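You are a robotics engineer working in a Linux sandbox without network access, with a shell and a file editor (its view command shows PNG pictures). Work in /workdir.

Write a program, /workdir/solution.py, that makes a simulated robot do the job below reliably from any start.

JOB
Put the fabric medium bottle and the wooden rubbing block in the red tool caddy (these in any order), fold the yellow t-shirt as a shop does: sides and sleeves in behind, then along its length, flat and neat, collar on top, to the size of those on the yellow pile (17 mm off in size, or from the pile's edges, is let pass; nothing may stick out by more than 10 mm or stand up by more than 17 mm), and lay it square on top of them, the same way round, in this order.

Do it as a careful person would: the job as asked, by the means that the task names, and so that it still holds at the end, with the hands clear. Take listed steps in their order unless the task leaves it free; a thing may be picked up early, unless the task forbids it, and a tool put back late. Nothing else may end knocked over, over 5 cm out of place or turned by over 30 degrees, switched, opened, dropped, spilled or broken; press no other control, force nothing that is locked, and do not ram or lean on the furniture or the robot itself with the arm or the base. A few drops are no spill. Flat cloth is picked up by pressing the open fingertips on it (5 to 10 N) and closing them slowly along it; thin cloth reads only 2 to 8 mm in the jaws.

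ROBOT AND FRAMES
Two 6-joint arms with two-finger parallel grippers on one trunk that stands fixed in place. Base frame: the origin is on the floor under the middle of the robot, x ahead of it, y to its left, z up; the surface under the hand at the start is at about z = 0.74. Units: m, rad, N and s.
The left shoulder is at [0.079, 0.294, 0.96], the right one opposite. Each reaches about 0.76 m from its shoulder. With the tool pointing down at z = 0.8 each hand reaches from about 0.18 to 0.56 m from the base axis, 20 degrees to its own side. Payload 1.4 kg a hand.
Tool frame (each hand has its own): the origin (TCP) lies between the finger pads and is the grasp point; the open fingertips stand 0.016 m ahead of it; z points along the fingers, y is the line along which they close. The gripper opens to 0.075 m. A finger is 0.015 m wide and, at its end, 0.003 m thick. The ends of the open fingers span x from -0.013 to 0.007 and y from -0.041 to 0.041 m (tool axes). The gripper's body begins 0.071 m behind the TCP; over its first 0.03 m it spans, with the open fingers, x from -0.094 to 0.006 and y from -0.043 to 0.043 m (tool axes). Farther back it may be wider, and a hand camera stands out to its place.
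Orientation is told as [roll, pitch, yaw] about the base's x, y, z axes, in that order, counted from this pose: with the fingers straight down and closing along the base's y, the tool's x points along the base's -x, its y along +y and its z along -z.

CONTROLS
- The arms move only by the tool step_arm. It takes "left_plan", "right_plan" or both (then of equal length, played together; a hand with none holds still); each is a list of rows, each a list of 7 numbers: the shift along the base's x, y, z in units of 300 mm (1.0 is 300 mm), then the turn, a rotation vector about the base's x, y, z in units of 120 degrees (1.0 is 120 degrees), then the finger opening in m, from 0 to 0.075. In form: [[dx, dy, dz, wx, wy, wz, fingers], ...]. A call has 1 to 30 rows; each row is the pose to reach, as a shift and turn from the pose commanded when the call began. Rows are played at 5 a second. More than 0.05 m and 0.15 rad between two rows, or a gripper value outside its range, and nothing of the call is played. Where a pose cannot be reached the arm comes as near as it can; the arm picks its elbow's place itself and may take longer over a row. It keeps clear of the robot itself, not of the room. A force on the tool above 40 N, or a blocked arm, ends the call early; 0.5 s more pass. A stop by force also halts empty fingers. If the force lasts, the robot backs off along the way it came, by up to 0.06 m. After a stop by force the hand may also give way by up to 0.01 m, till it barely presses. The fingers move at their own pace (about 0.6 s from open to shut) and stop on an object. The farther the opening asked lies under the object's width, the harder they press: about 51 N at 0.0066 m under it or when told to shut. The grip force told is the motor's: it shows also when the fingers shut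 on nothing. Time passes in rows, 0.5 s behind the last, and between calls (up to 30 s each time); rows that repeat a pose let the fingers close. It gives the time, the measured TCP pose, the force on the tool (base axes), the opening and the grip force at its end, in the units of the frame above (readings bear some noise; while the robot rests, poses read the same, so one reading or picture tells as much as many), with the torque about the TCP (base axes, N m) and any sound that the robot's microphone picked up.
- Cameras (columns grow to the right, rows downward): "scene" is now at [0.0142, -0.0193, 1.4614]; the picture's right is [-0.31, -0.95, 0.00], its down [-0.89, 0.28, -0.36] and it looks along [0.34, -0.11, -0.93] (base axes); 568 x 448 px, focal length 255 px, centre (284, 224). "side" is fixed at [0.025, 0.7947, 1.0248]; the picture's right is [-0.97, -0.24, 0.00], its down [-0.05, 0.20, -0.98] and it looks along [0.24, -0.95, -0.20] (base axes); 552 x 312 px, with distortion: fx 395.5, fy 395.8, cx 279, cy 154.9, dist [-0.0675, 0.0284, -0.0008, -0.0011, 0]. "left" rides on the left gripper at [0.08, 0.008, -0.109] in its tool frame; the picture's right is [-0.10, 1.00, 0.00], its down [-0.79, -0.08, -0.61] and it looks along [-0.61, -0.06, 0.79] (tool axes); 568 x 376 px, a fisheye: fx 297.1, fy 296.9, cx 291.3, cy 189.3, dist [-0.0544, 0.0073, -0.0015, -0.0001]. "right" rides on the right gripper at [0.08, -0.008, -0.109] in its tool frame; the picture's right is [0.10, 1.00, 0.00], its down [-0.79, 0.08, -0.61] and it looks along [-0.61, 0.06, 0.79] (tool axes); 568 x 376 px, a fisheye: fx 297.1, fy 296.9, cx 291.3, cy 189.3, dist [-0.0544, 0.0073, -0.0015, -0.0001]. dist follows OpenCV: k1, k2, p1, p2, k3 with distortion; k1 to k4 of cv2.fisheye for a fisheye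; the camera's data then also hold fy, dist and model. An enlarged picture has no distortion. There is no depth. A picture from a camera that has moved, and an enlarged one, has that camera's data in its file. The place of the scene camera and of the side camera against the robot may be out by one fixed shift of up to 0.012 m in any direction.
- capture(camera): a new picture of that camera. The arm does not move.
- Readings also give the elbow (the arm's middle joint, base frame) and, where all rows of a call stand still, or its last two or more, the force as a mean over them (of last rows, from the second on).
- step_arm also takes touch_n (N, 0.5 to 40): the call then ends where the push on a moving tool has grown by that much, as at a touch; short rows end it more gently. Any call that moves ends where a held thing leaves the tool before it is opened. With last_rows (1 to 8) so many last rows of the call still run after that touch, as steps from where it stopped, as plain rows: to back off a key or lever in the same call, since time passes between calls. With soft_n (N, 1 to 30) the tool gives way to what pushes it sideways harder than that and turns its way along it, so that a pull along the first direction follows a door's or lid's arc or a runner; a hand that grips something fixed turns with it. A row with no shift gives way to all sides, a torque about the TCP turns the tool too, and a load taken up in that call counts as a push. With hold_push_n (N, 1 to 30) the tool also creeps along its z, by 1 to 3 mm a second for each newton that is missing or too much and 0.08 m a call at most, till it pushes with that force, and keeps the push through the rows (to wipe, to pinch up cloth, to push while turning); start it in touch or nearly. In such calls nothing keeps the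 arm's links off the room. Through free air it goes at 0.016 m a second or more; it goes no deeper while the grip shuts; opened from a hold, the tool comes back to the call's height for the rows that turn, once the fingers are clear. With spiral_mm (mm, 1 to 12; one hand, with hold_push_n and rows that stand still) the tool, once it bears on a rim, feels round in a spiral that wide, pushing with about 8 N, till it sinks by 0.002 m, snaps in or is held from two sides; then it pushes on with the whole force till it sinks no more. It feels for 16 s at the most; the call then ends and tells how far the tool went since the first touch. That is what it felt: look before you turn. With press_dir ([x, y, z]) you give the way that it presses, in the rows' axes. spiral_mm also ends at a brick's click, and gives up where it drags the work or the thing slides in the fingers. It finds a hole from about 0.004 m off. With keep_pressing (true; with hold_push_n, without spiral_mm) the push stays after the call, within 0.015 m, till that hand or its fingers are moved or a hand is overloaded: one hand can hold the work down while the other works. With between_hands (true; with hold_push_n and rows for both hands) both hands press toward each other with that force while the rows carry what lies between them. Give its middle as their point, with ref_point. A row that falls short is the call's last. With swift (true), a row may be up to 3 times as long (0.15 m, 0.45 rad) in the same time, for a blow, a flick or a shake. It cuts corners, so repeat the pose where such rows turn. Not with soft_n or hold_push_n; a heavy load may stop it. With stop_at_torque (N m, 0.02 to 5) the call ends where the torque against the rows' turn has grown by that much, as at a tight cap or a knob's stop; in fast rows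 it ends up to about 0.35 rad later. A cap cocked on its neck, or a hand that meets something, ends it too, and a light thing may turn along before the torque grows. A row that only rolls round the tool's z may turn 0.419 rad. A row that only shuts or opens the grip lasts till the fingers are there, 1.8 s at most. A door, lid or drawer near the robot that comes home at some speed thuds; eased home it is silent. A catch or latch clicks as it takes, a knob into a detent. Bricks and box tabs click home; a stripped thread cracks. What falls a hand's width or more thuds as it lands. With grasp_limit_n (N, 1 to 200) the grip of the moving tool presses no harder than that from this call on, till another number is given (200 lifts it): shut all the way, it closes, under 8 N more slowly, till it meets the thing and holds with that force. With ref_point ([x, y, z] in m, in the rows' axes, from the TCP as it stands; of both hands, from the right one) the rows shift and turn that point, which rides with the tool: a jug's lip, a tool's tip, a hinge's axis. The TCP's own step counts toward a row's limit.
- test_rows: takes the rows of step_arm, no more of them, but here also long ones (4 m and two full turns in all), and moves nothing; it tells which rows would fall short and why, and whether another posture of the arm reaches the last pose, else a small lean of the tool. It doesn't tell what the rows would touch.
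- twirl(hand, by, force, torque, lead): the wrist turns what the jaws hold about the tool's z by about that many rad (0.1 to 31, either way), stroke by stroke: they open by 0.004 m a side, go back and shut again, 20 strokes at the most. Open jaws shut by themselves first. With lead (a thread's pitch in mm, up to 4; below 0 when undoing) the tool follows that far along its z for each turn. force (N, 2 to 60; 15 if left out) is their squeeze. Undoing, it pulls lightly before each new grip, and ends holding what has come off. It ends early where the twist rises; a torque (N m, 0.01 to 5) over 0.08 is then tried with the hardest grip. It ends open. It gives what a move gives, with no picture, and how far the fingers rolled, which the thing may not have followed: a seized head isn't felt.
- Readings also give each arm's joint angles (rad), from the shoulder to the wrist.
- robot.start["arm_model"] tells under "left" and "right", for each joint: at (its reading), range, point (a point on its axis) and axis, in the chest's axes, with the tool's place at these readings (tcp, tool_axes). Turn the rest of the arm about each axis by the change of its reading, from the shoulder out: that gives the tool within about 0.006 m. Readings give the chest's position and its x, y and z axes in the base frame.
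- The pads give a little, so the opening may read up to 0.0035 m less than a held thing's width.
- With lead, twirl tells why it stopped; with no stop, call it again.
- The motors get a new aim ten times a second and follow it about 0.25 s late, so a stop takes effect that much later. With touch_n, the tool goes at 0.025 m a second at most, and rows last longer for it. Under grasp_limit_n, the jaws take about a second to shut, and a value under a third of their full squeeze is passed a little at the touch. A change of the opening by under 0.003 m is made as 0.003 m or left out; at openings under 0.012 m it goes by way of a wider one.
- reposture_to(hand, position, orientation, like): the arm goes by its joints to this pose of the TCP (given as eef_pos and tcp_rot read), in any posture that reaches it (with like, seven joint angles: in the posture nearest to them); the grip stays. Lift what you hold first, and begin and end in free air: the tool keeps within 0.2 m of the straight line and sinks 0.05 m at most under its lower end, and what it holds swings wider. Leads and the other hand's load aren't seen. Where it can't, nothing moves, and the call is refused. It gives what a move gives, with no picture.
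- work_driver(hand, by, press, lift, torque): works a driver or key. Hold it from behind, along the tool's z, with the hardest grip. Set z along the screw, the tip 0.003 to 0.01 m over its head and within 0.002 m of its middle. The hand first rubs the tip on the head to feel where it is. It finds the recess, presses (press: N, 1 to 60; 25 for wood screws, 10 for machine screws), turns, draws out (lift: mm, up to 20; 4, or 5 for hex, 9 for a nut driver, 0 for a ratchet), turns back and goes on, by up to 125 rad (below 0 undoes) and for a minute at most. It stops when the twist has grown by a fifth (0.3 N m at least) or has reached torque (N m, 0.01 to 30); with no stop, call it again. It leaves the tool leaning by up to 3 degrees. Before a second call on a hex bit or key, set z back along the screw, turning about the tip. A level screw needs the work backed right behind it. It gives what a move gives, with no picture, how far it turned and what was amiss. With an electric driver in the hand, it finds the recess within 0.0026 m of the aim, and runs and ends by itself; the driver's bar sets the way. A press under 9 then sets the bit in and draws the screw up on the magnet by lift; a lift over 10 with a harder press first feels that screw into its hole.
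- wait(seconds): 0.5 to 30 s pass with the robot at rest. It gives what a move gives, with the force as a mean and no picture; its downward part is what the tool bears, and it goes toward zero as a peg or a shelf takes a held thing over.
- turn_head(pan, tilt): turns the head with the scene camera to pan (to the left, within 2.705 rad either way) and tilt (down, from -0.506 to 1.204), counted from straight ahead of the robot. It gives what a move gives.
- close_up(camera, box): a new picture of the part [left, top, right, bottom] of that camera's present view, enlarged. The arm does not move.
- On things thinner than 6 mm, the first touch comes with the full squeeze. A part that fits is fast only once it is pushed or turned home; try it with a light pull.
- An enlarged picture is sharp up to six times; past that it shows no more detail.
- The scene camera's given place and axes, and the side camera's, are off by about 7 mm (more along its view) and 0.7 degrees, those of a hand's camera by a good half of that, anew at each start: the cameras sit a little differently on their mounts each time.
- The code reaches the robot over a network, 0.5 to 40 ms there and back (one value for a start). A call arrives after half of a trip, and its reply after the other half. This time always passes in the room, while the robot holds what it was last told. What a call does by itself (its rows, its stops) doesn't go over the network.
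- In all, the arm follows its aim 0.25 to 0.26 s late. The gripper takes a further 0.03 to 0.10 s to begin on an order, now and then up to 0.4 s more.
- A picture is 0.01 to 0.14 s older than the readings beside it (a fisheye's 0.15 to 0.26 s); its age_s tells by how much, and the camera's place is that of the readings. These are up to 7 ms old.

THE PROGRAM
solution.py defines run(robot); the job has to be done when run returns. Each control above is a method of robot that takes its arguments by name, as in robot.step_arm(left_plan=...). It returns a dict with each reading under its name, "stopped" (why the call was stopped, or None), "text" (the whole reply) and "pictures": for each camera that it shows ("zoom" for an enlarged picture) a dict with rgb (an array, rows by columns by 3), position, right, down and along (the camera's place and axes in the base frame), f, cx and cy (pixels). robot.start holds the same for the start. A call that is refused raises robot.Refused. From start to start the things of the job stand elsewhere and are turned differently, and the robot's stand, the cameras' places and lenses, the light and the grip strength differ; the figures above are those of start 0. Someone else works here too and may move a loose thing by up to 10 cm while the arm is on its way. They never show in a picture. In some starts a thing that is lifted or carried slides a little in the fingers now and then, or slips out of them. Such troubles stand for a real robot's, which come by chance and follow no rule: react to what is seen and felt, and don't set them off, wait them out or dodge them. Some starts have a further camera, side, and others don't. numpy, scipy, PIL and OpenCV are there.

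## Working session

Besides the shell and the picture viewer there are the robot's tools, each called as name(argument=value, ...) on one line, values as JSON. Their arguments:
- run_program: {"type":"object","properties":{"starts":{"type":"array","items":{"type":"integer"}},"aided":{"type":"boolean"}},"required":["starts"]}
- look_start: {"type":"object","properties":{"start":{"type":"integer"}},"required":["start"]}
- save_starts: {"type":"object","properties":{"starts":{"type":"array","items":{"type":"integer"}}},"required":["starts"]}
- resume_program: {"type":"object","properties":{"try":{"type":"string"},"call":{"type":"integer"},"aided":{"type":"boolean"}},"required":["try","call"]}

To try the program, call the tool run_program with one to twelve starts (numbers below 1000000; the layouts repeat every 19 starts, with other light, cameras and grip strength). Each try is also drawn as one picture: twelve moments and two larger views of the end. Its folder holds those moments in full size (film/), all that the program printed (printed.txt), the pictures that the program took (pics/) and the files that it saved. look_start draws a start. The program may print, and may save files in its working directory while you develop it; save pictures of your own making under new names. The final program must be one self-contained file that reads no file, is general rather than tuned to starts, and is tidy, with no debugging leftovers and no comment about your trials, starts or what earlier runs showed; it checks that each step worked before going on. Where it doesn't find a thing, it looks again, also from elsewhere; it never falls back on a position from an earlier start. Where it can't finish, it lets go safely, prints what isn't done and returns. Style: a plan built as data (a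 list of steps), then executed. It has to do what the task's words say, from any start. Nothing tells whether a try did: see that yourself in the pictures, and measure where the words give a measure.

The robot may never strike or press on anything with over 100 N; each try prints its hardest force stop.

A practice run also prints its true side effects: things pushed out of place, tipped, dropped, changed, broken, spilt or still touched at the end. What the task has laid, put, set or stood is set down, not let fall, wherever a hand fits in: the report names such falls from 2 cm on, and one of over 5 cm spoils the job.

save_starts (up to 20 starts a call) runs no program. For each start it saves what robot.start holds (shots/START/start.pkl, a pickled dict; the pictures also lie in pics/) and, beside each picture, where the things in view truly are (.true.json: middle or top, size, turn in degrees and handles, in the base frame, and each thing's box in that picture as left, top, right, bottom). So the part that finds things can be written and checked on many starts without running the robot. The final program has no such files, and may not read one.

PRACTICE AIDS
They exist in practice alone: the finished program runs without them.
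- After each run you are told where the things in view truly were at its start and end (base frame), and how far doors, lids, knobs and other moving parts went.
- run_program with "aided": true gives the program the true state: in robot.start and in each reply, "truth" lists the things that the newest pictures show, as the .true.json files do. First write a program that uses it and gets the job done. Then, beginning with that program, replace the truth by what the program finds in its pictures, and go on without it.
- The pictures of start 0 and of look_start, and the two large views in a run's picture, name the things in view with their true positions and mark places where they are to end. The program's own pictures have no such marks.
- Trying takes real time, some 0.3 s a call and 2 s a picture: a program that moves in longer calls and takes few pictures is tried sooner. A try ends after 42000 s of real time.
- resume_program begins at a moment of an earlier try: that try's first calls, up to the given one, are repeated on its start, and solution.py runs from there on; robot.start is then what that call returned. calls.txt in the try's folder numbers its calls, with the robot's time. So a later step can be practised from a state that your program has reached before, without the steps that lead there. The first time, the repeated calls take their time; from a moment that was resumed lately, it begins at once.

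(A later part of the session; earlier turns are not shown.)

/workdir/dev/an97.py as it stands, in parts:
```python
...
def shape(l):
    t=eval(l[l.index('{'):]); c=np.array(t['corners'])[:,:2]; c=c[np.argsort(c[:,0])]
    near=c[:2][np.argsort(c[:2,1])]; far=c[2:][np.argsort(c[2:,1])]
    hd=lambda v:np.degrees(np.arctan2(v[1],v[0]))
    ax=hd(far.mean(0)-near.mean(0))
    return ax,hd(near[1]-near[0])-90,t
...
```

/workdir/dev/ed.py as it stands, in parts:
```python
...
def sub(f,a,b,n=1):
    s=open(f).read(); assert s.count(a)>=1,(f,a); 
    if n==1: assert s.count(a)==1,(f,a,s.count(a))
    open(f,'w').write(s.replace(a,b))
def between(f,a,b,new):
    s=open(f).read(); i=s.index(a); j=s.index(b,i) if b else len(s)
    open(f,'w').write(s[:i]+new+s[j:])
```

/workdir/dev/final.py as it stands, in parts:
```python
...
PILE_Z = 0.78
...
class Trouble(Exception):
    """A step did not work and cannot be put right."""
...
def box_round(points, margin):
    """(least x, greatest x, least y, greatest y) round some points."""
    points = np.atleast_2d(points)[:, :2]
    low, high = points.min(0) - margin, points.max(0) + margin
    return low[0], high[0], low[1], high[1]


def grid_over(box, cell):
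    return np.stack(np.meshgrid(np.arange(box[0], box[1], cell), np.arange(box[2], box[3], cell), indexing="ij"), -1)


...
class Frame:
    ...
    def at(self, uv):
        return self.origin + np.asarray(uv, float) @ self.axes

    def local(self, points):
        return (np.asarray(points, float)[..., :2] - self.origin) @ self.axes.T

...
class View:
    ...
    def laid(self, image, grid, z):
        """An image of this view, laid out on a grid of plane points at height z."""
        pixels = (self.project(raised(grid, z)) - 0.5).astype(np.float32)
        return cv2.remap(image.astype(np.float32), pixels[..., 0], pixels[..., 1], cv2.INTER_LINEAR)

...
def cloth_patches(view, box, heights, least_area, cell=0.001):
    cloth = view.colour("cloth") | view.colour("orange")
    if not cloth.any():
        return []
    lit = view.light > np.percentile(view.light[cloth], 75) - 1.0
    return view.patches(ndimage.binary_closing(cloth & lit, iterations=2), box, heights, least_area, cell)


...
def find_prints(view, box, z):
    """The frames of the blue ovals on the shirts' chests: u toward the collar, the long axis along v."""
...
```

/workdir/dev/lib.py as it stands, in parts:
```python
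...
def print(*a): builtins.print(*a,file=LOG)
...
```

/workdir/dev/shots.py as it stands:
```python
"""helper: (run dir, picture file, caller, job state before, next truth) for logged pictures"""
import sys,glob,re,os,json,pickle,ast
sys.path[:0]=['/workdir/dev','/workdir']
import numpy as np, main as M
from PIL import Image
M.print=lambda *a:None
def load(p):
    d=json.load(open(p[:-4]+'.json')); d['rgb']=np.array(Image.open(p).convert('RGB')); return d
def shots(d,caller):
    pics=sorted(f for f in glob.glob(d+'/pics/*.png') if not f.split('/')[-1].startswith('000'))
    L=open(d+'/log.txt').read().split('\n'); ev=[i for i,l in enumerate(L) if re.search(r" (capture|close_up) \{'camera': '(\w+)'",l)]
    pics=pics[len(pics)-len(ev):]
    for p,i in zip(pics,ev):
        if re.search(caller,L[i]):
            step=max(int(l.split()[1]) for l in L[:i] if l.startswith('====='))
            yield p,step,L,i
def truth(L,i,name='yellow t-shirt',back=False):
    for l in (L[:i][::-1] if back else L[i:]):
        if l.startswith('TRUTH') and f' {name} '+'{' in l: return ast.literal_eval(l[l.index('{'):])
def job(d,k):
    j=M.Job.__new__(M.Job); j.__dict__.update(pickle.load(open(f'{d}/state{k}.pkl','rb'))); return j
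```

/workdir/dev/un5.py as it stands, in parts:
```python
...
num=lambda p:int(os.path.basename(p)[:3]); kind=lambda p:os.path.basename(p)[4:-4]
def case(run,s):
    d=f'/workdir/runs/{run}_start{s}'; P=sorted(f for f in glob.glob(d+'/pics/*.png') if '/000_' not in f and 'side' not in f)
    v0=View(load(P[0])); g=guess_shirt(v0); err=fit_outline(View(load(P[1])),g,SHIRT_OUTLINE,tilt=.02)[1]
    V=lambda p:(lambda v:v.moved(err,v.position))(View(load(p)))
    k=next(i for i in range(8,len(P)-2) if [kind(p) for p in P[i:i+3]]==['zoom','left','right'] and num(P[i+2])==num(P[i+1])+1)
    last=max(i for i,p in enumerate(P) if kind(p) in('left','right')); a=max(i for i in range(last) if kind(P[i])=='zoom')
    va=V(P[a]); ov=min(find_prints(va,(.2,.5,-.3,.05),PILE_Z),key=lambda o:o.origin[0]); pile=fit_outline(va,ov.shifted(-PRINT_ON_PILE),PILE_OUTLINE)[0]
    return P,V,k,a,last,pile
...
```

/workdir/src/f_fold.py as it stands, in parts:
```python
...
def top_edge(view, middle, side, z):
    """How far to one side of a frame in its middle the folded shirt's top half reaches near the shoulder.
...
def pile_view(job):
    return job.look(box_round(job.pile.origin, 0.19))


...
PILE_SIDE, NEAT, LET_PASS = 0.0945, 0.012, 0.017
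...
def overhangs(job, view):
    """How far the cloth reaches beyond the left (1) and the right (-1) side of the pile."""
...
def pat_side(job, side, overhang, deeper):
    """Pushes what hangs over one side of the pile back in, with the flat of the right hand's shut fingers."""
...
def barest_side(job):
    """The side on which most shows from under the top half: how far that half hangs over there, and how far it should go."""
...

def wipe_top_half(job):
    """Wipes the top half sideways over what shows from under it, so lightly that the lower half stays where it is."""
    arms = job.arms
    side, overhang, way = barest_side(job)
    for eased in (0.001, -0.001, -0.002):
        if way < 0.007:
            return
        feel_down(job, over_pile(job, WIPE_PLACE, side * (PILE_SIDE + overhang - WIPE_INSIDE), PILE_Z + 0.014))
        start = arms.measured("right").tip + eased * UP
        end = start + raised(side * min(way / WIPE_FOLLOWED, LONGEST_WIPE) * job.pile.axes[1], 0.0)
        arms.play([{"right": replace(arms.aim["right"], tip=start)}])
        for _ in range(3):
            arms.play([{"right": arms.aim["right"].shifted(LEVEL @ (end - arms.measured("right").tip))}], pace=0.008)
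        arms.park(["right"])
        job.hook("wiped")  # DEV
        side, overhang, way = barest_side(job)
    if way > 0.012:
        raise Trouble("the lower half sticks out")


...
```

View /workdir/dev/t2.png

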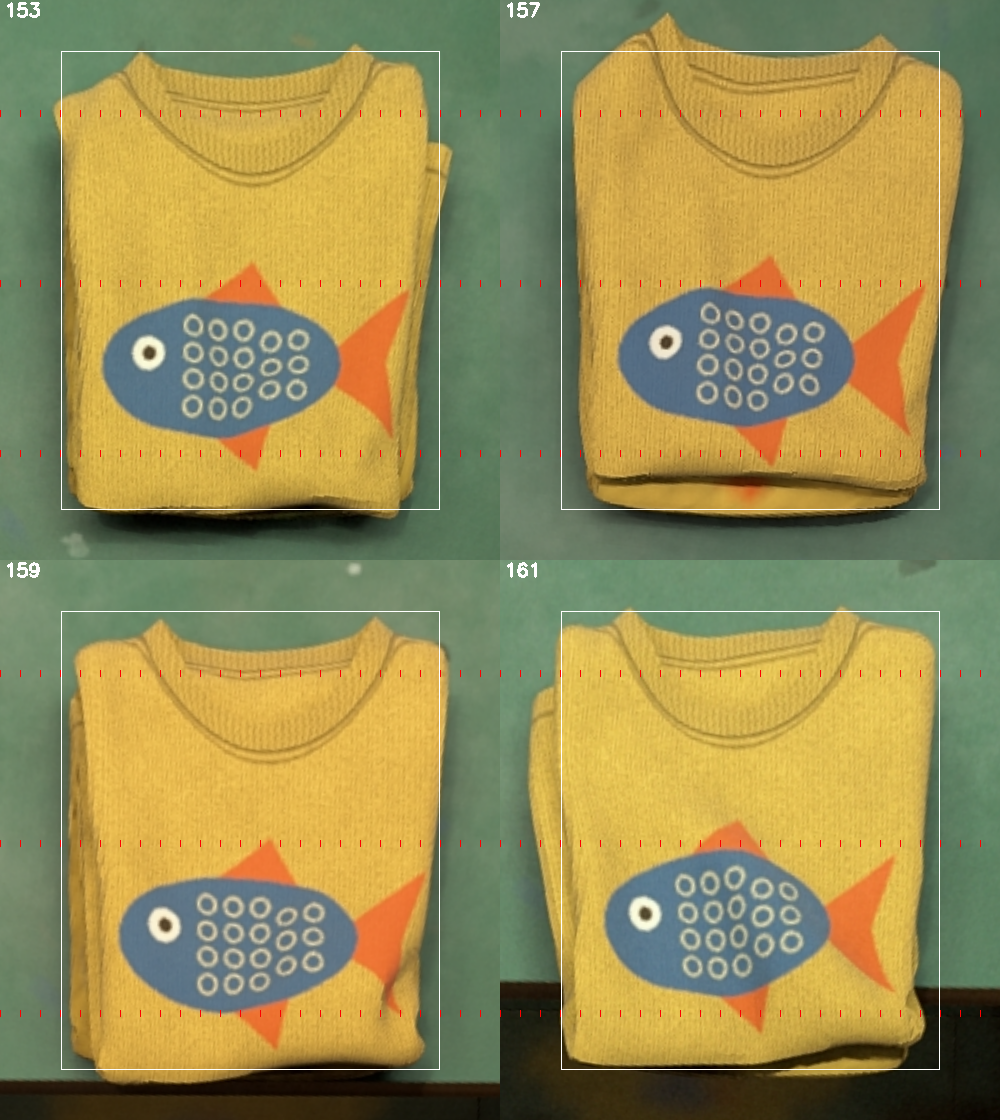

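View /workdir/dev/t.png

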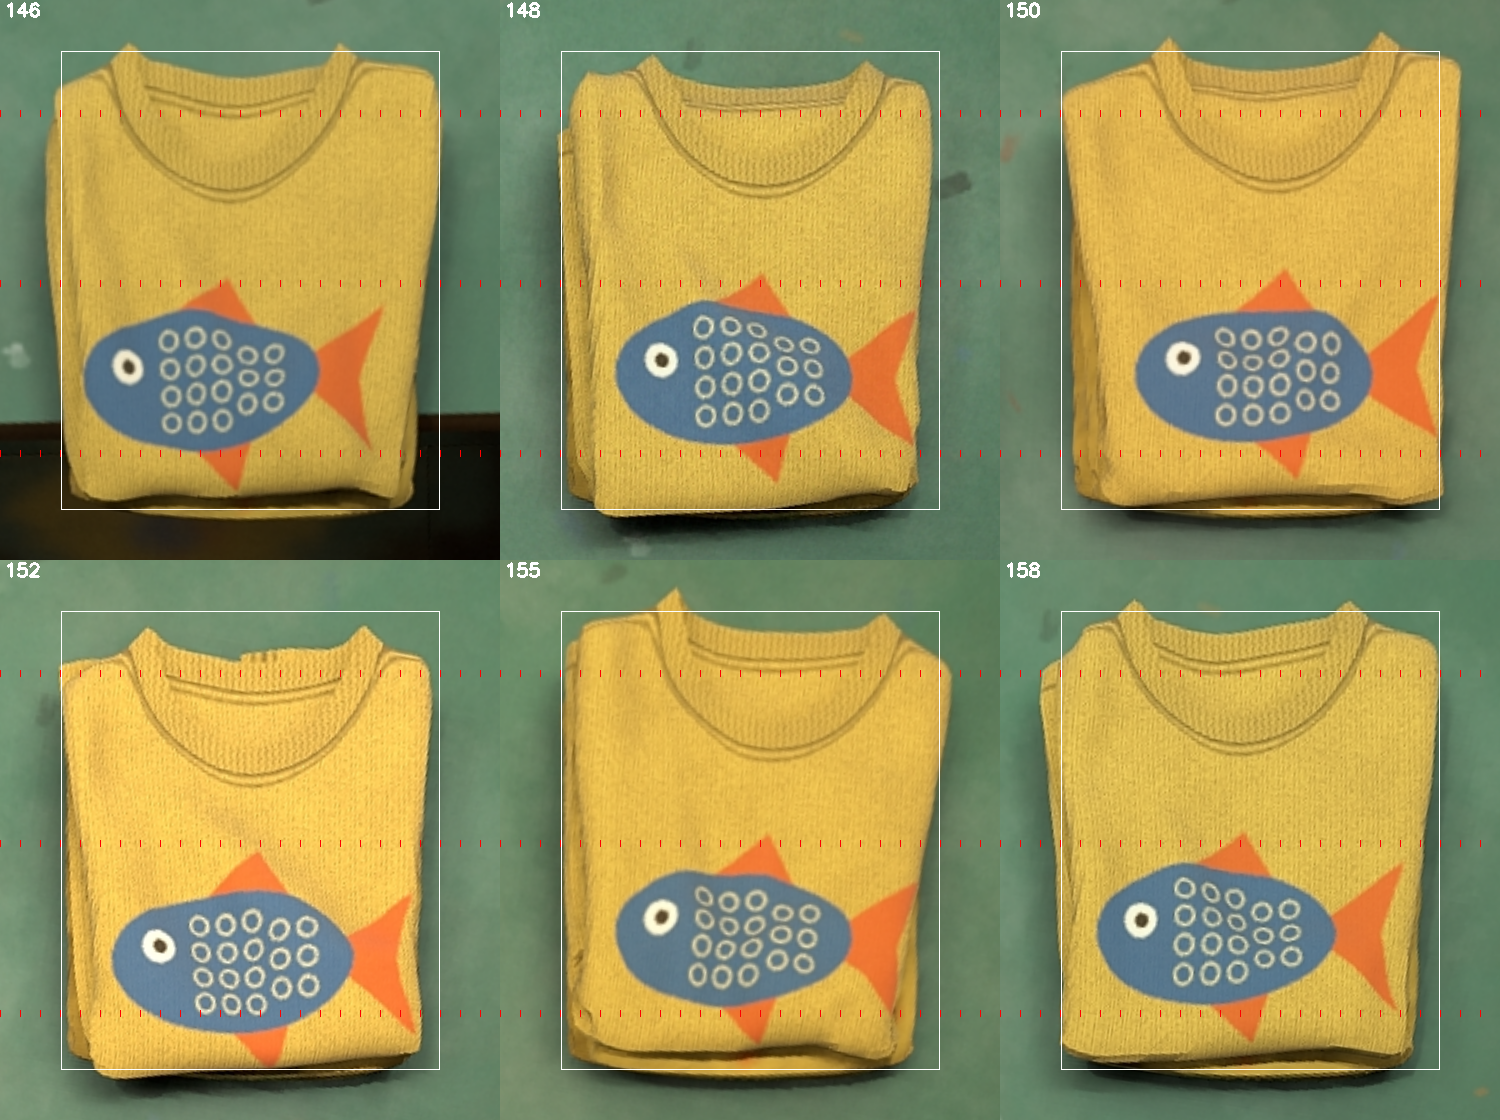

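```bash
cd /workdir; grep -n "def top_edge" -A42 solution.py; grep -n "def overhangs" -A16 solution.py; grep -n "def pile_view" -A10 solution.py; grep -n "^NEAT\|^LET_PASS\|WIPE_\|LONGEST_WIPE\|PILE_SIDE =" solution.py | head; cat dev/un5.py | head -30; cat dev/ed.py; grep -n "def top_edge\|def barest_side" src/*.py
```

```text
1271:def top_edge(view, middle, side, z):
1272-    """How far to one side of a frame in its middle the folded shirt's top half reaches near the shoulder.
1273-
1274-    It ends at the first straight line of shadow, or with the cloth.
1275-    """
1276-    grid = middle.at(grid_over((-0.005, 0.072, 0.05, 0.14), 0.001) * (1, side))
1277-    light, cloth = (view.laid(image, grid, z) for image in (view.light, view.colour("cloth") | view.colour("orange")))
1278-    shadows = cv2.morphologyEx(cv2.GaussianBlur(light, (0, 0), 0.7, sigmaY=3), cv2.MORPH_BLACKHAT, np.ones((1, 9)))
1279-    ends, half, slopes = np.where(cloth > 0.5, np.minimum(shadows / 0.05, 1), 1), len(grid) / 2, np.linspace(-0.3, 0.3, 25)
1280-    lines = np.array([cv2.warpAffine(ends, np.array([[1, -slope, slope * half], [0, 1, 0]]), ends.shape[::-1]).mean(0)
1281-                      for slope in slopes])
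1282-    first = np.argmax(lines.max(0) > 0.75)
1283-    return 0.051 + 0.001 * (first + half * max(slopes[lines[:, first].argmax()], 0))
1284-
1285-
1286-def measure_packet(job):
1287-    """Sets the frame, the length and the edges of the folded shirt, and how far its lower half shows on the left."""
1288-    view, points = see_folded(job, FOLDED_LENGTH, CLOTH_Z + 0.4 * PACKET_THICKNESS)
1289-    job.shirt = frame_through(job.marks, find_marks(job, view, points, CLOTH_Z, PACKET_THICKNESS))
1290-    u, v = job.shirt.local(points).T
1291-    job.packet_length = -np.mean([u[abs(v - side * PINCH_ASIDE) < 0.008].min(initial=0.0) for side in (1, -1)])
1292-    job.packet_edges = folded_edges(view, points, PACKET_THICKNESS)
1293-    middle = job.shirt.shifted((-0.105, 0))
1294-    job.packet_skew = sum(side * max(np.max(side * v[u > -0.15]) - top_edge(view, middle, side, CLOTH_Z + 0.012), 0.0)
1295-                          for side in (1, -1))
1296-
1297-
1298-# ---------------------------------------------------------------- the length
1299-
1300-# How far the last fold lies from the collar's tips, and each pinch from the middle line. The left hand gathers
1301-# its ridge short of its aim, so the line of the pinches slants.
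1302-FOLD_FROM_COLLAR, PINCH_ASIDE, FOLD_SLANT = 0.222, 0.06, 0.005
1303-# How the hands are held across the shirt, as (yaw, pitch) at two distances from the robot: leaning apart, side by side.
1304-CROSS_RANGE, CROSS_LEANS = (0.3, 0.5), {"left": [(-98, 38), (-88, 44)], "right": [(78, 36), (78, 36)]}
1305-# The way of the held fold as (distance from its farthest or nearest place, height): up and on, which draws the hem
1306-# after it, then back over the hem half. It stays low, so that the sides and sleeves stay in.
1307-RISING = [(-0.03, 0.07), (0.0, 0.11)]
1308-TUCKING = [(0.085, 0.11), (0.042, 0.066), (0.014, 0.032), (0.0, 0.018)]
1309-NEAREST_FOLD, FARTHEST_FOLD, FOLD_ADVANCE = 0.262, 0.595, 0.072
1310-
1311-
1312-def held_pose(hand, point, z, tilt=0):
1313-    """A pose of a hand that holds the shirt across; a tilt swings its fingertips toward the collar."""
1563:def overhangs(job, view):
1564-    """How far the cloth reaches beyond the left (1) and the right (-1) side of the pile."""
1565-    patches = cloth_patches(view, box_round(job.pile.origin, 0.19), [PILE_Z + 0.01], 0.02)
1566-    if not patches:
1567-        raise Trouble("the pile is not in view")
1568-    u, v = job.pile.local(patches[0]).T
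1569-    return {side: np.max(side * v[u > -0.04]) - PILE_SIDE for side in (1, -1)}
1570-
1571-
1572-def pat_side(job, side, overhang, deeper):
1573-    """Pushes what hangs over one side of the pile back in, with the flat of the right hand's shut fingers."""
1574-    arms = job.arms
1575-
1576-    def pose(along, gap, z):
1577-        return over_pile(job, along, side * (PILE_SIDE + gap), z)
1578-
1579-    clear = max(PAT[0][0], overhang + 0.018)
1460:def pile_view(job):
1461-    return job.look(box_round(job.pile.origin, 0.19))
1462-
1463-
1464-def near_end(job, view):
1465-    """The edges of the pile's near end and print, which stay in view while the shirt is drawn on, in the pile's frame."""
1466-    edges = chart(view, box_round(job.pile.origin, 0.16), PILE_Z - 0.007)
1467-    outline = np.column_stack([job.pile.local(edges), edges[:, 2], edges[:, 3:] @ job.pile.axes.T])
1468-    return outline[(outline[:, 0] < -0.06) & (abs(outline[:, 1]) < 0.11)]
1469-
1470-
1545:WIPE_PLACE, WIPE_INSIDE, WIPE_FOLLOWED, LONGEST_WIPE = 0.04, 0.027, 0.5, 0.024
1622:        feel_down(job, over_pile(job, WIPE_PLACE, side * (PILE_SIDE + overhang - WIPE_INSIDE), PILE_Z + 0.014))
1624:        end = start + raised(side * min(way / WIPE_FOLLOWED, LONGEST_WIPE) * job.pile.axes[1], 0.0)
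"""un5.py RUN starts : the packet on the table, during the climb, and laid (rectified in the pile's frame)"""
from shots import *
from main import *
import main as M
from builtins import print
import cv2, types
M.print=lambda *a:None
num=lambda p:int(os.path.basename(p)[:3]); kind=lambda p:os.path.basename(p)[4:-4]
def case(run,s):
    d=f'/workdir/runs/{run}_start{s}'; P=sorted(f for f in glob.glob(d+'/pics/*.png') if '/000_' not in f and 'side' not in f)
    v0=View(load(P[0])); g=guess_shirt(v0); err=fit_outline(View(load(P[1])),g,SHIRT_OUTLINE,tilt=.02)[1]
    V=lambda p:(lambda v:v.moved(err,v.position))(View(load(p)))
    k=next(i for i in range(8,len(P)-2) if [kind(p) for p in P[i:i+3]]==['zoom','left','right'] and num(P[i+2])==num(P[i+1])+1)
    last=max(i for i,p in enumerate(P) if kind(p) in('left','right')); a=max(i for i in range(last) if kind(P[i])=='zoom')
    va=V(P[a]); ov=min(find_prints(va,(.2,.5,-.3,.05),PILE_Z),key=lambda o:o.origin[0]); pile=fit_outline(va,ov.shifted(-PRINT_ON_PILE),PILE_OUTLINE)[0]
    return P,V,k,a,last,pile
if __name__=='__main__':
    run,starts=sys.argv[1:3]; rows=[]
    for s in starts.split(','):
        P,V,k,a,last,pile=case(run,s); cells=[]; print(s,[num(p) for p in P[a-2:]])
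        for i in [a]+list(range(last+2,last+8)):
            c=.0012; vb=V(P[i]); rgb=load(P[i])['rgb']; f=pile.shifted((.17 if i==a else .07,0))
            grid=f.at(grid_over((-.2,.2,-.14,.14),c)); im=np.dstack([vb.laid(rgb[...,j],grid,.77) for j in range(3)]).astype(np.uint8)
            im=np.ascontiguousarray(im[::-1,::-1]); cv2.putText(im,f'{s} {num(P[i])}',(4,16),0,.5,(255,255,255),1); cells.append(im)
        rows.append(np.hstack(cells))
    Image.fromarray(np.vstack(rows)).save('/workdir/dev/t.png')
import re
def sub(f,a,b,n=1):
    s=open(f).read(); assert s.count(a)>=1,(f,a); 
    if n==1: assert s.count(a)==1,(f,a,s.count(a))
    open(f,'w').write(s.replace(a,b))
def between(f,a,b,new):
    s=open(f).read(); i=s.index(a); j=s.index(b,i) if b else len(s)
    open(f,'w').write(s[:i]+new+s[j:])
src/f_fold.py:252:def top_edge(view, middle, side, z):
src/f_fold.py:600:def barest_side(job):
```

```bash
cd /workdir/dev; cat > un13.py <<'E'
from un5 import *
cells=[]
for run,ss in [x.split(':') for x in sys.argv[2:]]:
  for s in ss.split(','):
    P,V,k,a,last,pile=case(run,s)
    j=next(i for i in range(last+3,len(P)) if num(P[i])==num(P[i-1])+1)+2
    seen=None
    for i in range(j,len(P)):
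        v=V(P[i]); job=types.SimpleNamespace(pile=pile,look=lambda b:v)
        o=next(find_prints(v,box_round(pile.origin,.19),.806),None)
        if o is None or abs(pile.local(o.origin)[1]-.017)>.05: break
        if seen is not None and num(P[i])==seen+1: seen+=1; continue
        seen=num(P[i]); h=overhangs(job,v); t={sd:top_edge(v,pile,sd,.792)-PILE_SIDE for sd in(1,-1)}
        u,w=pile.local(cloth_patches(v,box_round(pile.origin,.19),[PILE_Z+.01],.02)[0]).T
        tip=np.mean([u[sd*w>0].max() for sd in (1,-1)])
        sh={sd:np.max(sd*w[u>tip-.03])-PILE_SIDE for sd in(1,-1)}
        def way(t):
            bare={sd:max(h[sd]-t[sd],0)*(1 if h[sd]>.004 else .5) for sd in t}; sd=max(bare,key=bare.get)
            return sd,round(1000*(min(h[sd],NEAT)-t[sd]-bare[-sd])),round(1000*bare[sd])
        t2={sd:min(t[sd],sh[sd]+.001) for sd in t}
        R=lambda d:[round(x*1000) for x in d.values()]
        print(s,num(P[i]),'hang',R(h),'line',R(t),'shoulder',R(sh),'old',way(t),'new',way(t2),flush=True)
        c=.0011; rgb=load(P[i])['rgb']; grid=pile.at(grid_over((-.0,.14,-.132,.132),c)); im=np.dstack([v.laid(rgb[...,n],grid,.792) for n in range(3)]).astype(np.uint8)
        for sd in t:
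            im[int(.06/c):int(.075/c),int((sd*(t[sd]+PILE_SIDE)+.132)/c)%240]=(255,0,0)
            im[int(.075/c):int(.095/c),int((sd*(t2[sd]+PILE_SIDE)+.132)/c)%240]=(0,0,255)
        im=np.ascontiguousarray(im[::-1,::-1]); cv2.putText(im,f'{s} {num(P[i])}',(70,110),0,.5,(0,0,0),1); cells.append(im)
cells+=[cells[0]*0]*(-len(cells)%5)
Image.fromarray(np.vstack([np.hstack(cells[i:i+5]) for i in range(0,len(cells),5)])).resize((1800,int(1.5*cells[0].shape[0]*len(cells)/5)),Image.BICUBIC).save(sys.argv[1])
E
(timeout 100 python3 un13.py t.png 056:146,148,150,152,155,158 057:153,157,159,161 > a.txt 2>&1 &  timeout 100 python3 un13.py t2.png 053:144,145,149,151,154,156 > b.txt 2>&1; wait); cat a.txt b.txt
```

```text
146 261 hang [6, 4] line [-4, 6] shoulder [3, 3] old (1, 10, 10) new (1, 10, 10)
146 279 hang [7, 2] line [9, 5] shoulder [3, 0] old (1, -2, 0) new (1, 3, 3)
148 302 hang [0, 1] line [-8, 1] shoulder [-9, 1] old (1, 8, 4) new (1, 8, 4)
148 319 hang [1, -3] line [-5, -2] shoulder [-5, -4] old (1, 6, 3) new (1, 6, 3)
150 267 hang [-1, 11] line [-2, 12] shoulder [-3, 11] old (1, 0, 0) new (1, 1, 0)
152 248 hang [-1, 2] line [-14, 3] shoulder [-1, 2] old (1, 13, 7) new (1, 13, 7)
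152 268 hang [0, -3] line [0, -2] shoulder [0, -4] old (1, -1, 0) new (1, -1, 0)
155 230 hang [-1, 6] line [-5, 8] shoulder [-4, 3] old (1, 3, 2) new (-1, 0, 2)
158 253 hang [9, 2] line [1, 5] shoulder [4, 1] old (1, 7, 7) new (1, 7, 7)
158 271 hang [10, 0] line [18, 2] shoulder [2, -1] old (1, -8, 0) new (1, 7, 7)
153 258 hang [2, 6] line [-1, 10] shoulder [1, -6] old (1, 3, 1) new (-1, 10, 12)
157 250 hang [-6, 12] line [-4, 15] shoulder [-10, 10] old (1, -2, 0) new (-1, 0, 2)
159 244 hang [-4, 4] line [-4, 6] shoulder [-8, 4] old (1, -1, 0) new (1, 3, 1)
161 257 hang [19, 4] line [-5, 5] shoulder [-6, 3] old (1, 17, 23) new (1, 17, 24)
161 284 hang [13, 8] line [-11, 9] shoulder [-11, 7] old (1, 23, 23) new (1, 23, 23)
161 301 hang [15, 3] line [-2, 2] shoulder [-7, 3] old (1, 13, 17) new (1, 18, 21)
161 317 hang [15, 0] line [6, 0] shoulder [0, 0] old (1, 6, 9) new (1, 11, 14)
161 333 hang [15, -2] line [6, -1] shoulder [1, -2] old (1, 6, 9) new (1, 10, 13)
144 285 hang [7, 4] line [-5, 7] shoulder [5, 2] old (1, 11, 11) new (1, 11, 11)
144 303 hang [7, 0] line [-2, 1] shoulder [0, 0] old (1, 8, 8) new (1, 8, 8)
144 320 hang [7, 0] line [-2, 1] shoulder [4, 0] old (1, 9, 9) new (1, 9, 9)
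144 336 hang [7, -1] line [-2, 0] shoulder [4, -1] old (1, 9, 9) new (1, 9, 9)
144 353 hang [7, -3] line [0, -1] shoulder [2, -4] old (1, 7, 7) new (1, 7, 7)
145 266 hang [1, 12] line [12, 12] shoulder [-3, 12] old (-1, 0, 0) new (1, 2, 1)
145 290 hang [1, 10] line [2, 8] shoulder [-3, 9] old (-1, 1, 1) new (-1, 0, 1)
149 253 hang [3, 7] line [-16, 9] shoulder [1, 4] old (1, 18, 9) new (1, 16, 9)
149 269 hang [3, 7] line [-14, 9] shoulder [1, 4] old (1, 18, 9) new (1, 15, 9)
149 285 hang [3, 7] line [-13, 10] shoulder [1, 0] old (1, 16, 8) new (1, 10, 8)
149 300 hang [3, 7] line [-12, 10] shoulder [1, -1] old (1, 15, 7) new (1, 8, 7)
149 316 hang [3, 7] line [-11, 10] shoulder [1, -2] old (1, 14, 7) new (-1, 1, 8)
149 322 hang [3, 7] line [-11, 10] shoulder [1, -2] old (1, 14, 7) new (-1, 1, 8)
151 268 hang [14, 14] line [-22, 17] shoulder [-27, 14] old (1, 34, 35) new (1, 38, 40)
151 323 hang [6, 12] line [-25, 12] shoulder [-34, 7] old (1, 30, 30) new (1, 35, 39)
151 341 hang [8, 10] line [-20, 8] shoulder [-32, 8] old (1, 25, 27) new (1, 37, 39)
151 357 hang [8, 9] line [-18, 8] shoulder [-30, 8] old (1, 24, 25) new (1, 36, 37)
151 374 hang [8, 7] line [-16, 7] shoulder [-28, 6] old (1, 23, 23) new (1, 35, 35)
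154 271 hang [17, 12] line [23, -11] shoulder [-5, 12] old (-1, 23, 23) new (-1, 1, 23)
154 300 hang [4, 12] line [7, -10] shoulder [-1, 12] old (-1, 22, 22) new (-1, 17, 22)
154 325 hang [4, 10] line [7, -10] shoulder [-1, 10] old (-1, 20, 20) new (-1, 15, 20)
154 343 hang [3, 11] line [5, -5] shoulder [-2, 10] old (-1, 15, 15) new (-1, 13, 15)
154 361 hang [2, 11] line [4, -3] shoulder [-5, 11] old (-1, 14, 14) new (-1, 11, 14)
154 378 hang [0, 11] line [3, 0] shoulder [-7, 11] old (-1, 11, 11) new (-1, 8, 11)
154 394 hang [0, 11] line [2, 1] shoulder [-8, 11] old (-1, 10, 10) new (-1, 6, 10)
156 243 hang [12, 5] line [-3, 4] shoulder [-6, 5] old (1, 14, 14) new (1, 17, 17)
156 262 hang [12, 3] line [-2, 3] shoulder [-7, 3] old (1, 13, 13) new (1, 18, 18)
156 278 hang [12, 3] line [-1, 2] shoulder [-7, 3] old (1, 13, 13) new (1, 18, 18)
156 295 hang [12, 1] line [1, 1] shoulder [-5, 1] old (1, 11, 11) new (1, 16, 16)
156 311 hang [13, 0] line [2, 0] shoulder [-3, 0] old (1, 10, 11) new (1, 14, 16)
156 316 hang [13, 0] line [2, 0] shoulder [-3, 0] old (1, 10, 10) new (1, 14, 15)
```

View /workdir/dev/t.png

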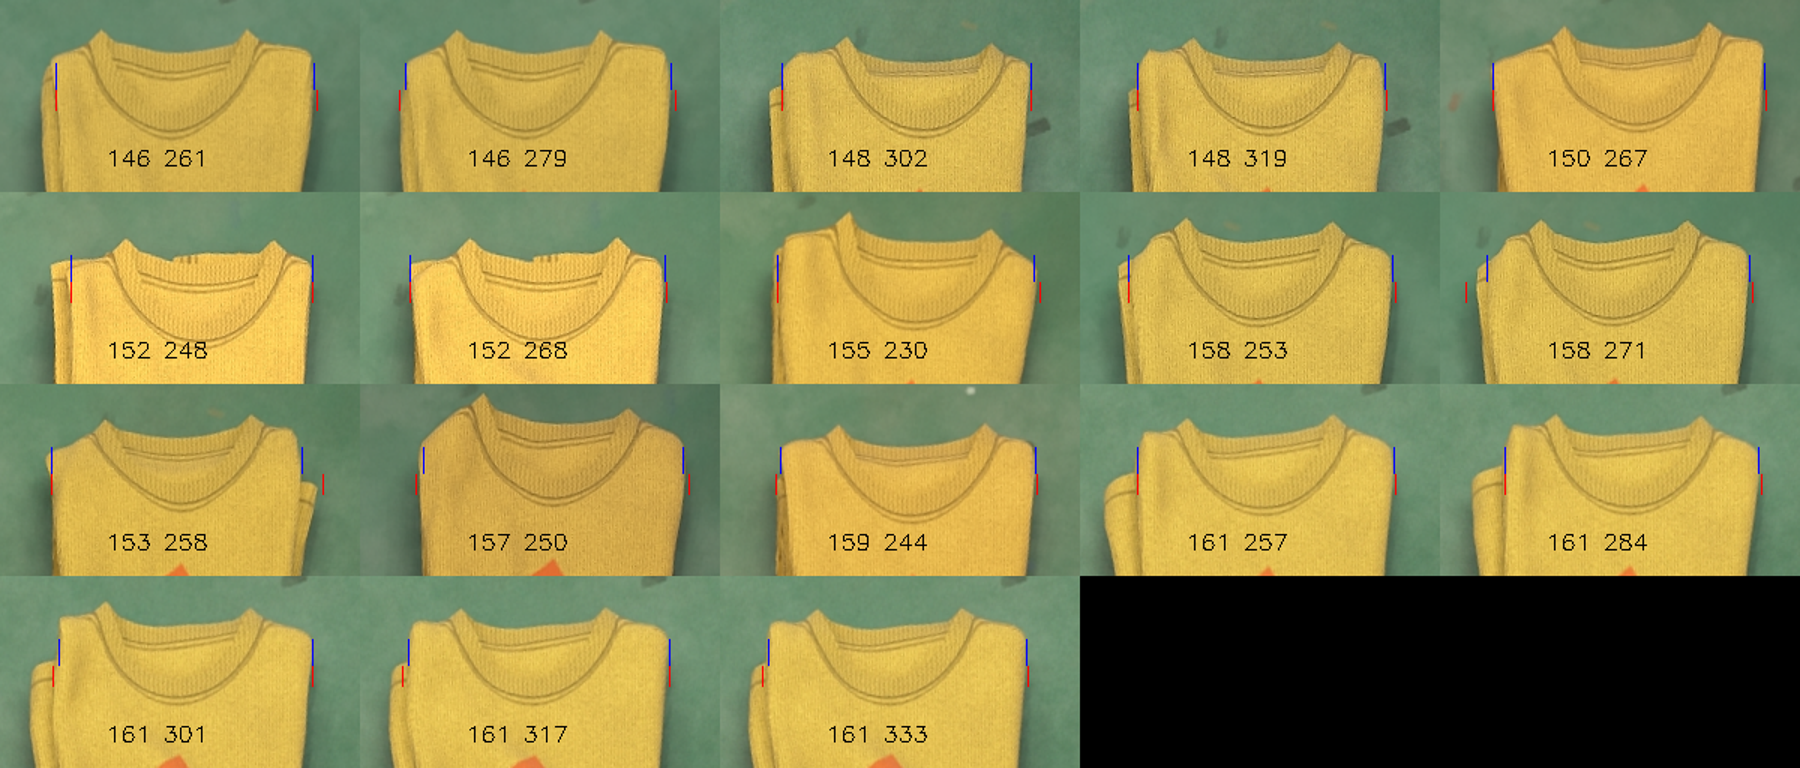

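View /workdir/dev/t2.png

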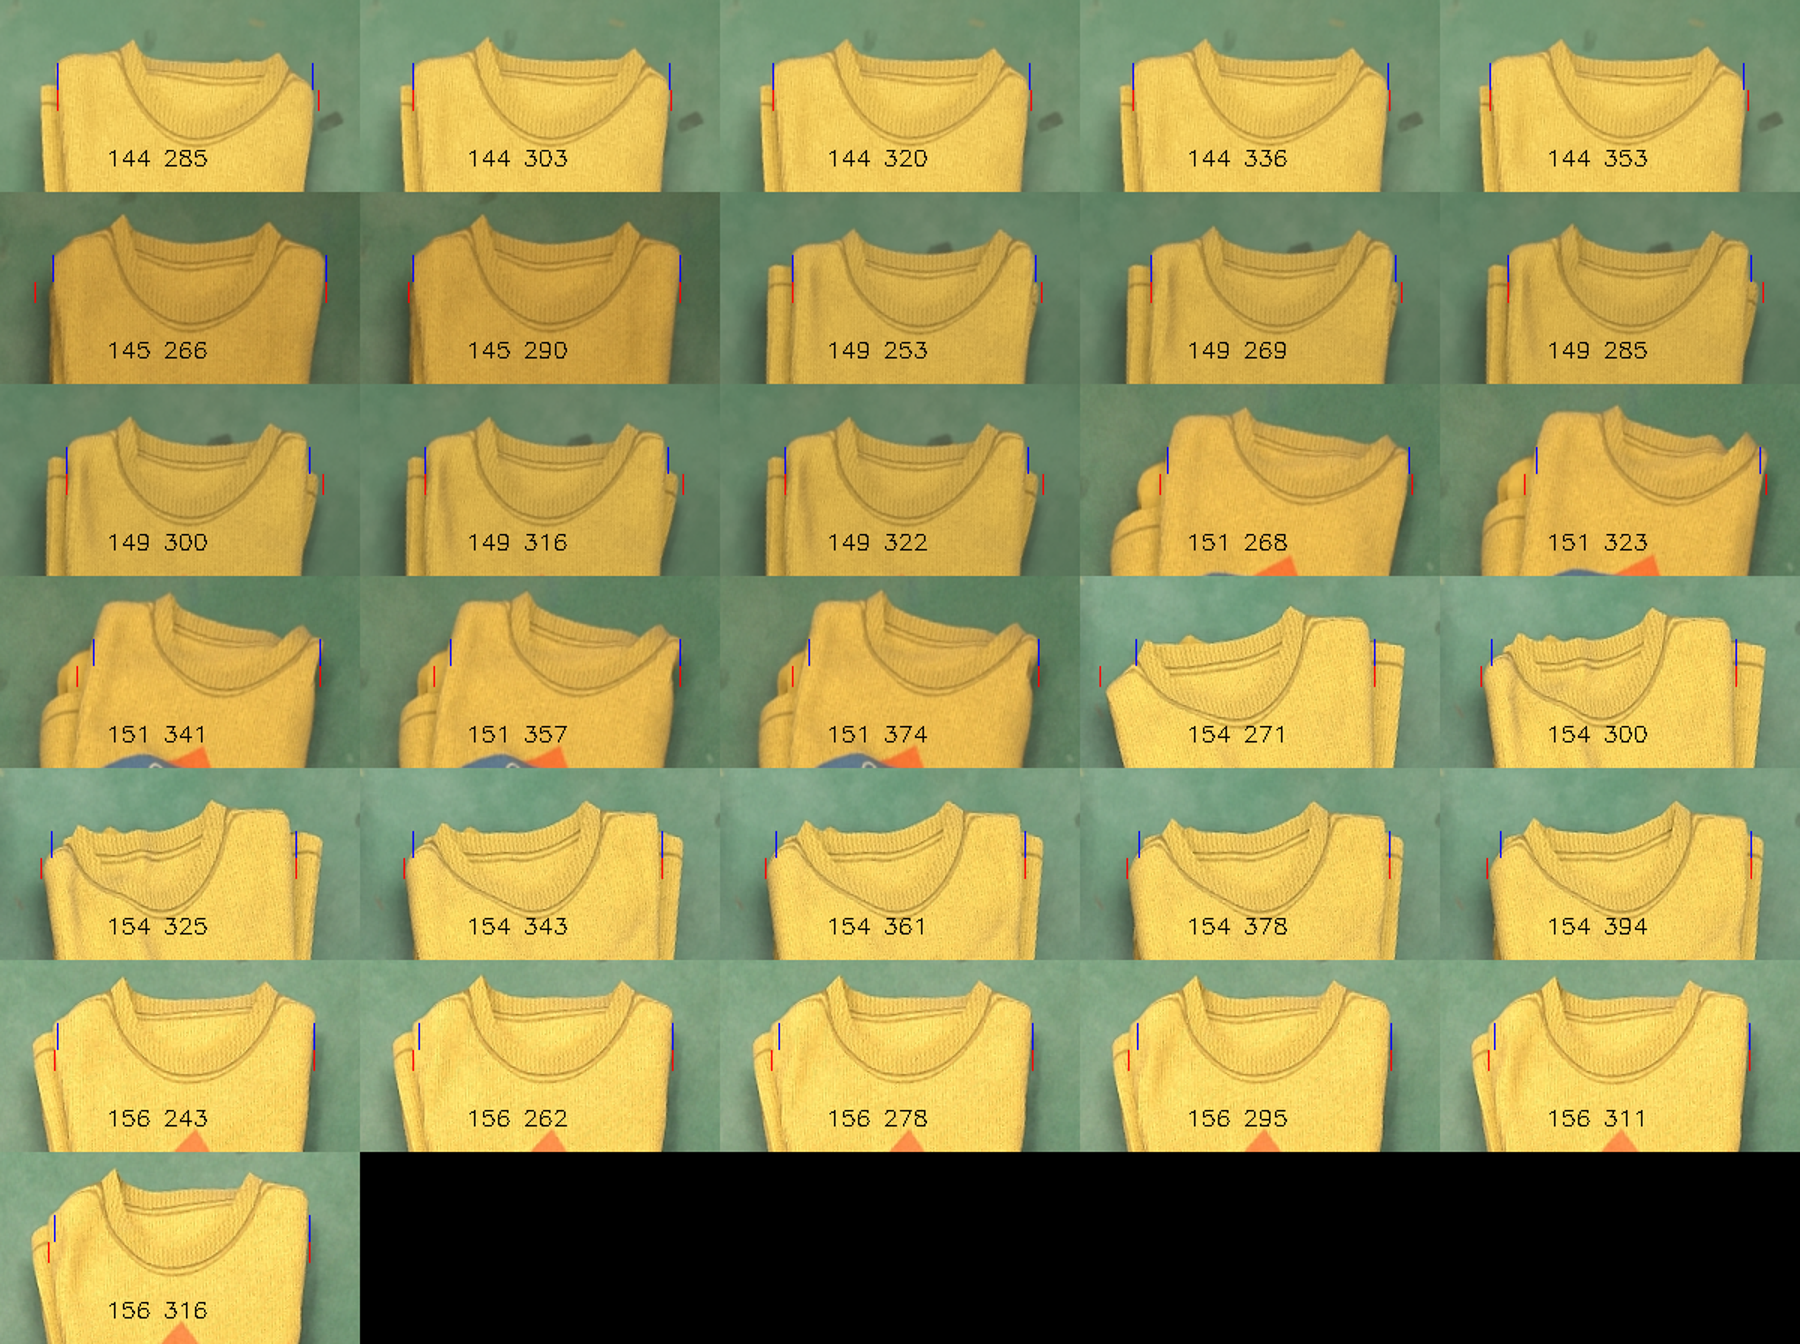

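```bash
cd /workdir; cp -r src dev/src_056_before; cat > dev/e058.py <<'E'
from ed import *
f='f_fold.py'
between(f,'def overhangs(job, view):','def pat_side(','''def cloth_on_pile(job, view):
    """The cloth of the pile and of the shirt on it, as places along and across the pile."""
    patches = cloth_patches(view, box_round(job.pile.origin, 0.19), [PILE_Z + 0.01], 0.02)
    if not patches:
        raise Trouble("the pile is not in view")
    return job.pile.local(patches[0]).T


def overhangs(job, view):
    """How far the cloth reaches beyond the left (1) and the right (-1) side of the pile."""
    u, v = cloth_on_pile(job, view)
    return {side: np.max(side * v[u > -0.04]) - PILE_SIDE for side in (1, -1)}


def top_overhangs(job, view):
    """The same for the top half alone: to its line of shadow, but no farther than its shoulder, which lies beyond the hem."""
    u, v = cloth_on_pile(job, view)
    tips = {side: u[side * v > 0].max() for side in (1, -1)}
    shoulders = {side: np.max(side * v[u > min(tip, np.mean(list(tips.values()))) - 0.03]) for side, tip in tips.items()}
    return {side: min(top_edge(view, job.pile, side, PILE_Z + 0.012), shoulders[side] + 0.001) - PILE_SIDE for side in tips}


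''')
between(f,'def barest_side(job):','def wipe_top_half(','''def barest_side(job):
    """The side on which most shows from under the top half, how much, that half's overhang there, and how far it should go."""
    view = pile_view(job)
    hanging, tops = overhangs(job, view), top_overhangs(job, view)
    # What does not hang over may be the pile itself, and counts half.
    bare = {side: max(hanging[side] - tops[side], 0.0) * (1 if hanging[side] > 0.004 else 0.5) for side in tops}
    side = max(bare, key=bare.get)
    return side, bare[side], tops[side], min(hanging[side], NEAT) - tops[side] - bare[-side]


''')
sub(f,'side, overhang, way = barest_side(job)','side, bare, overhang, way = barest_side(job)',n=2)
sub(f,'''    for eased in (0.001, -0.001, -0.002):
        if way < 0.007:
            return
''','''    for eased in (0.001, -0.001, -0.002, -0.002):
        if way < 0.007:
            break
''')
sub(f,'    if way > 0.012:\n        raise Trouble("the lower half sticks out")','    if bare > 0.010 or way > 0.012:\n        raise Trouble("the lower half sticks out")')
E
cd src && PYTHONPATH=/workdir/dev python3 ../dev/e058.py && cd .. && sh dev/build.sh && diff solution.py dev/final.py; grep -n "barest_side" dev/final.py; grep -n "^def run" -A45 dev/final.py; cd dev; cat > un14.py <<'E'
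from un5 import *
for run,ss in [x.split(':') for x in sys.argv[1:]]:
  for s in ss.split(','):
    P,V,k,a,last,pile=case(run,s)
    j=next(i for i in range(last+3,len(P)) if num(P[i])==num(P[i-1])+1)+2
    seen=None
    for i in range(j,len(P)):
        v=V(P[i]); job=types.SimpleNamespace(pile=pile,look=lambda b:v)
        o=next(find_prints(v,box_round(pile.origin,.19),.806),None)
        if o is None or abs(pile.local(o.origin)[1]-.017)>.05: break
        if seen is not None and num(P[i])==seen+1: seen+=1; continue
        seen=num(P[i]); r=barest_side(job); print(s,seen,r[0],'bare,top,way',np.round(np.array(r[1:])*1000),flush=True)
E
(python3 un14.py 056:146,148,150,152,155,158 057:153,157 > a.txt 2>&1 & python3 un14.py 057:159,161 053:144,145,154 > b.txt 2>&1; wait); cat a.txt b.txt
```

```text
1563,1564c1563,1564
< def overhangs(job, view):
<     """How far the cloth reaches beyond the left (1) and the right (-1) side of the pile."""
---
> def cloth_on_pile(job, view):
>     """The cloth of the pile and of the shirt on it, as places along and across the pile."""
1568c1568,1573
<     u, v = job.pile.local(patches[0]).T
---
>     return job.pile.local(patches[0]).T
> 
> 
> def overhangs(job, view):
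>     """How far the cloth reaches beyond the left (1) and the right (-1) side of the pile."""
>     u, v = cloth_on_pile(job, view)
1571a1577,1584
> def top_overhangs(job, view):
>     """The same for the top half alone: to its line of shadow, but no farther than its shoulder, which lies beyond the hem."""
>     u, v = cloth_on_pile(job, view)
>     tips = {side: u[side * v > 0].max() for side in (1, -1)}
>     shoulders = {side: np.max(side * v[u > min(tip, np.mean(list(tips.values()))) - 0.03]) for side, tip in tips.items()}
>     return {side: min(top_edge(view, job.pile, side, PILE_Z + 0.012), shoulders[side] + 0.001) - PILE_SIDE for side in tips}
> 
> 
1606c1619
<     """The side on which most shows from under the top half: how far that half hangs over there, and how far it should go."""
---
>     """The side on which most shows from under the top half, how much, that half's overhang there, and how far it should go."""
1608c1621
<     hanging, tops = overhangs(job, view), {side: top_edge(view, job.pile, side, PILE_Z + 0.012) - PILE_SIDE for side in (1, -1)}
---
>     hanging, tops = overhangs(job, view), top_overhangs(job, view)
1612c1625
<     return side, tops[side], min(hanging[side], NEAT) - tops[side] - bare[-side]
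---
>     return side, bare[side], tops[side], min(hanging[side], NEAT) - tops[side] - bare[-side]
1618,1619c1631,1632
<     side, overhang, way = barest_side(job)
<     for eased in (0.001, -0.001, -0.002):
---
>     side, bare, overhang, way = barest_side(job)
>     for eased in (0.001, -0.001, -0.002, -0.002):
1621c1634
<             return
---
>             break
1629,1630c1642,1643
<         side, overhang, way = barest_side(job)
<     if way > 0.012:
---
>         side, bare, overhang, way = barest_side(job)
>     if bare > 0.010 or way > 0.012:
1618:def barest_side(job):
1631:    side, bare, overhang, way = barest_side(job)
1642:        side, bare, overhang, way = barest_side(job)
1786:def run(robot):
1787-    job = Job(robot)
1788-    undone = carry_out(job, PLAN)
1789-    if undone and not carry_out(job, TIDYING_UP):
1790-        undone = undone[:-1]
1791-    print(f"Not done: {'; '.join(undone)}." if undone else "Done.")
146 261 1 bare,top,way [10. -4. 10.]
146 279 1 bare,top,way [3. 4. 3.]
148 302 1 bare,top,way [ 4. -8.  8.]
148 319 1 bare,top,way [ 3. -5.  6.]
150 267 1 bare,top,way [ 0. -2.  0.]
152 248 1 bare,top,way [  7. -14.  13.]
152 268 1 bare,top,way [ 0.  0. -1.]
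155 230 1 bare,top,way [ 2. -5.  3.]
158 253 1 bare,top,way [7. 1. 7.]
158 271 1 bare,top,way [7. 3. 7.]
153 258 -1 bare,top,way [12. -5. 10.]
157 250 1 bare,top,way [ 2. -9.  3.]
159 244 1 bare,top,way [ 1. -7.  3.]
161 257 1 bare,top,way [24. -5. 17.]
161 284 1 bare,top,way [ 23. -11.  23.]
161 301 1 bare,top,way [21. -6. 18.]
161 317 1 bare,top,way [14.  1. 11.]
161 333 1 bare,top,way [13.  2. 10.]
144 285 1 bare,top,way [11. -5. 11.]
144 303 1 bare,top,way [ 8. -2.  8.]
144 320 1 bare,top,way [ 9. -2.  9.]
144 336 1 bare,top,way [ 9. -2.  9.]
144 353 1 bare,top,way [7. 0. 7.]
145 266 1 bare,top,way [ 1. -2.  2.]
145 290 -1 bare,top,way [1. 8. 0.]
154 271 -1 bare,top,way [ 23. -11.  11.]
154 300 -1 bare,top,way [ 22. -10.  22.]
154 325 -1 bare,top,way [ 20. -10.  20.]
154 343 -1 bare,top,way [15. -5. 15.]
154 361 -1 bare,top,way [14. -3. 13.]
154 378 -1 bare,top,way [11.  0.  9.]
154 394 -1 bare,top,way [10.  1.  8.]
```

```bash
cd /workdir; cp dev/final.py solution.py; cp dev/final.py dev/sol058_final.py; python3 -c "import ast,solution; print(len(solution.PLAN),'steps')"
```

```text
13 steps
```

run_program(starts=[153,161])

```text
start 153: the program ran to its end; ended at 351 s after 296 calls; force stops 0; side effects: none; picture: runs/058_start153/film.png
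truly, at the start (base frame, m): fabric medium bottle middle [0.267, 0.031, 0.79], turned -107.0 degrees; tool caddy top [0.398, 0.195, 0.744], turned -90.0 degrees; wooden rubbing block middle [0.437, 0.059, 0.757], turned -46.0 degrees; yellow t-shirt middle [0.474, -0.19, 0.742], its own corners (two of the hem, then the upper outer ends) [[0.243, -0.023, 0.742], [0.243, -0.356, 0.742], [0.589, -0.442, 0.743], [0.589, 0.062, 0.743]], the middle of its top edge [0.677, -0.19, 0.742], 100% lying open; red tool caddy middle [0.398, 0.195, 0.76], turned -90.0 degrees; folded yellow t-shirt middle [0.424, -0.567, 0.771], turned -95.0 degrees
truly, at the end (base frame, m): fabric medium bottle middle [0.356, 0.209, 0.794], turned -79.0 degrees; tool caddy top [0.398, 0.195, 0.744], turned -90.0 degrees; wooden rubbing block middle [0.445, 0.189, 0.761], turned -78.0 degrees; yellow t-shirt middle [0.428, -0.552, 0.793], its own corners (two of the hem, then the upper outer ends) [[0.523, -0.514, 0.79], [0.529, -0.567, 0.792], [0.459, -0.489, 0.791], [0.47, -0.602, 0.795]], the middle of its top edge [0.54, -0.55, 0.788], 27% lying open; red tool caddy middle [0.398, 0.195, 0.76], turned -90.0 degrees
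Done.

start 161: the program ran to its end; ended at 403 s after 344 calls; force stops 0; side effects: none; picture: runs/058_start161/film.png
truly, at the start (base frame, m): fabric medium bottle middle [0.438, 0.046, 0.79], turned -65.0 degrees; tool caddy top [0.498, 0.195, 0.744], turned -90.0 degrees; wooden rubbing block middle [0.526, 0.044, 0.757], turned -95.0 degrees; yellow t-shirt middle [0.574, -0.19, 0.742], its own corners (two of the hem, then the upper outer ends) [[0.343, -0.023, 0.742], [0.343, -0.356, 0.742], [0.689, -0.442, 0.743], [0.689, 0.062, 0.743]], the middle of its top edge [0.777, -0.19, 0.742], 100% lying open; red tool caddy middle [0.498, 0.195, 0.76], turned -90.0 degrees
truly, at the end (base frame, m): fabric medium bottle middle [0.458, 0.214, 0.794], turned -51.0 degrees; tool caddy top [0.498, 0.195, 0.744], turned -90.0 degrees; wooden rubbing block middle [0.541, 0.194, 0.761], turned -81.0 degrees; yellow t-shirt middle [0.493, -0.567, 0.793], its own corners (two of the hem, then the upper outer ends) [[0.574, -0.519, 0.792], [0.602, -0.59, 0.786], [0.521, -0.492, 0.792], [0.551, -0.609, 0.795]], the middle of its top edge [0.606, -0.553, 0.783], 27% lying open
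Done.
```

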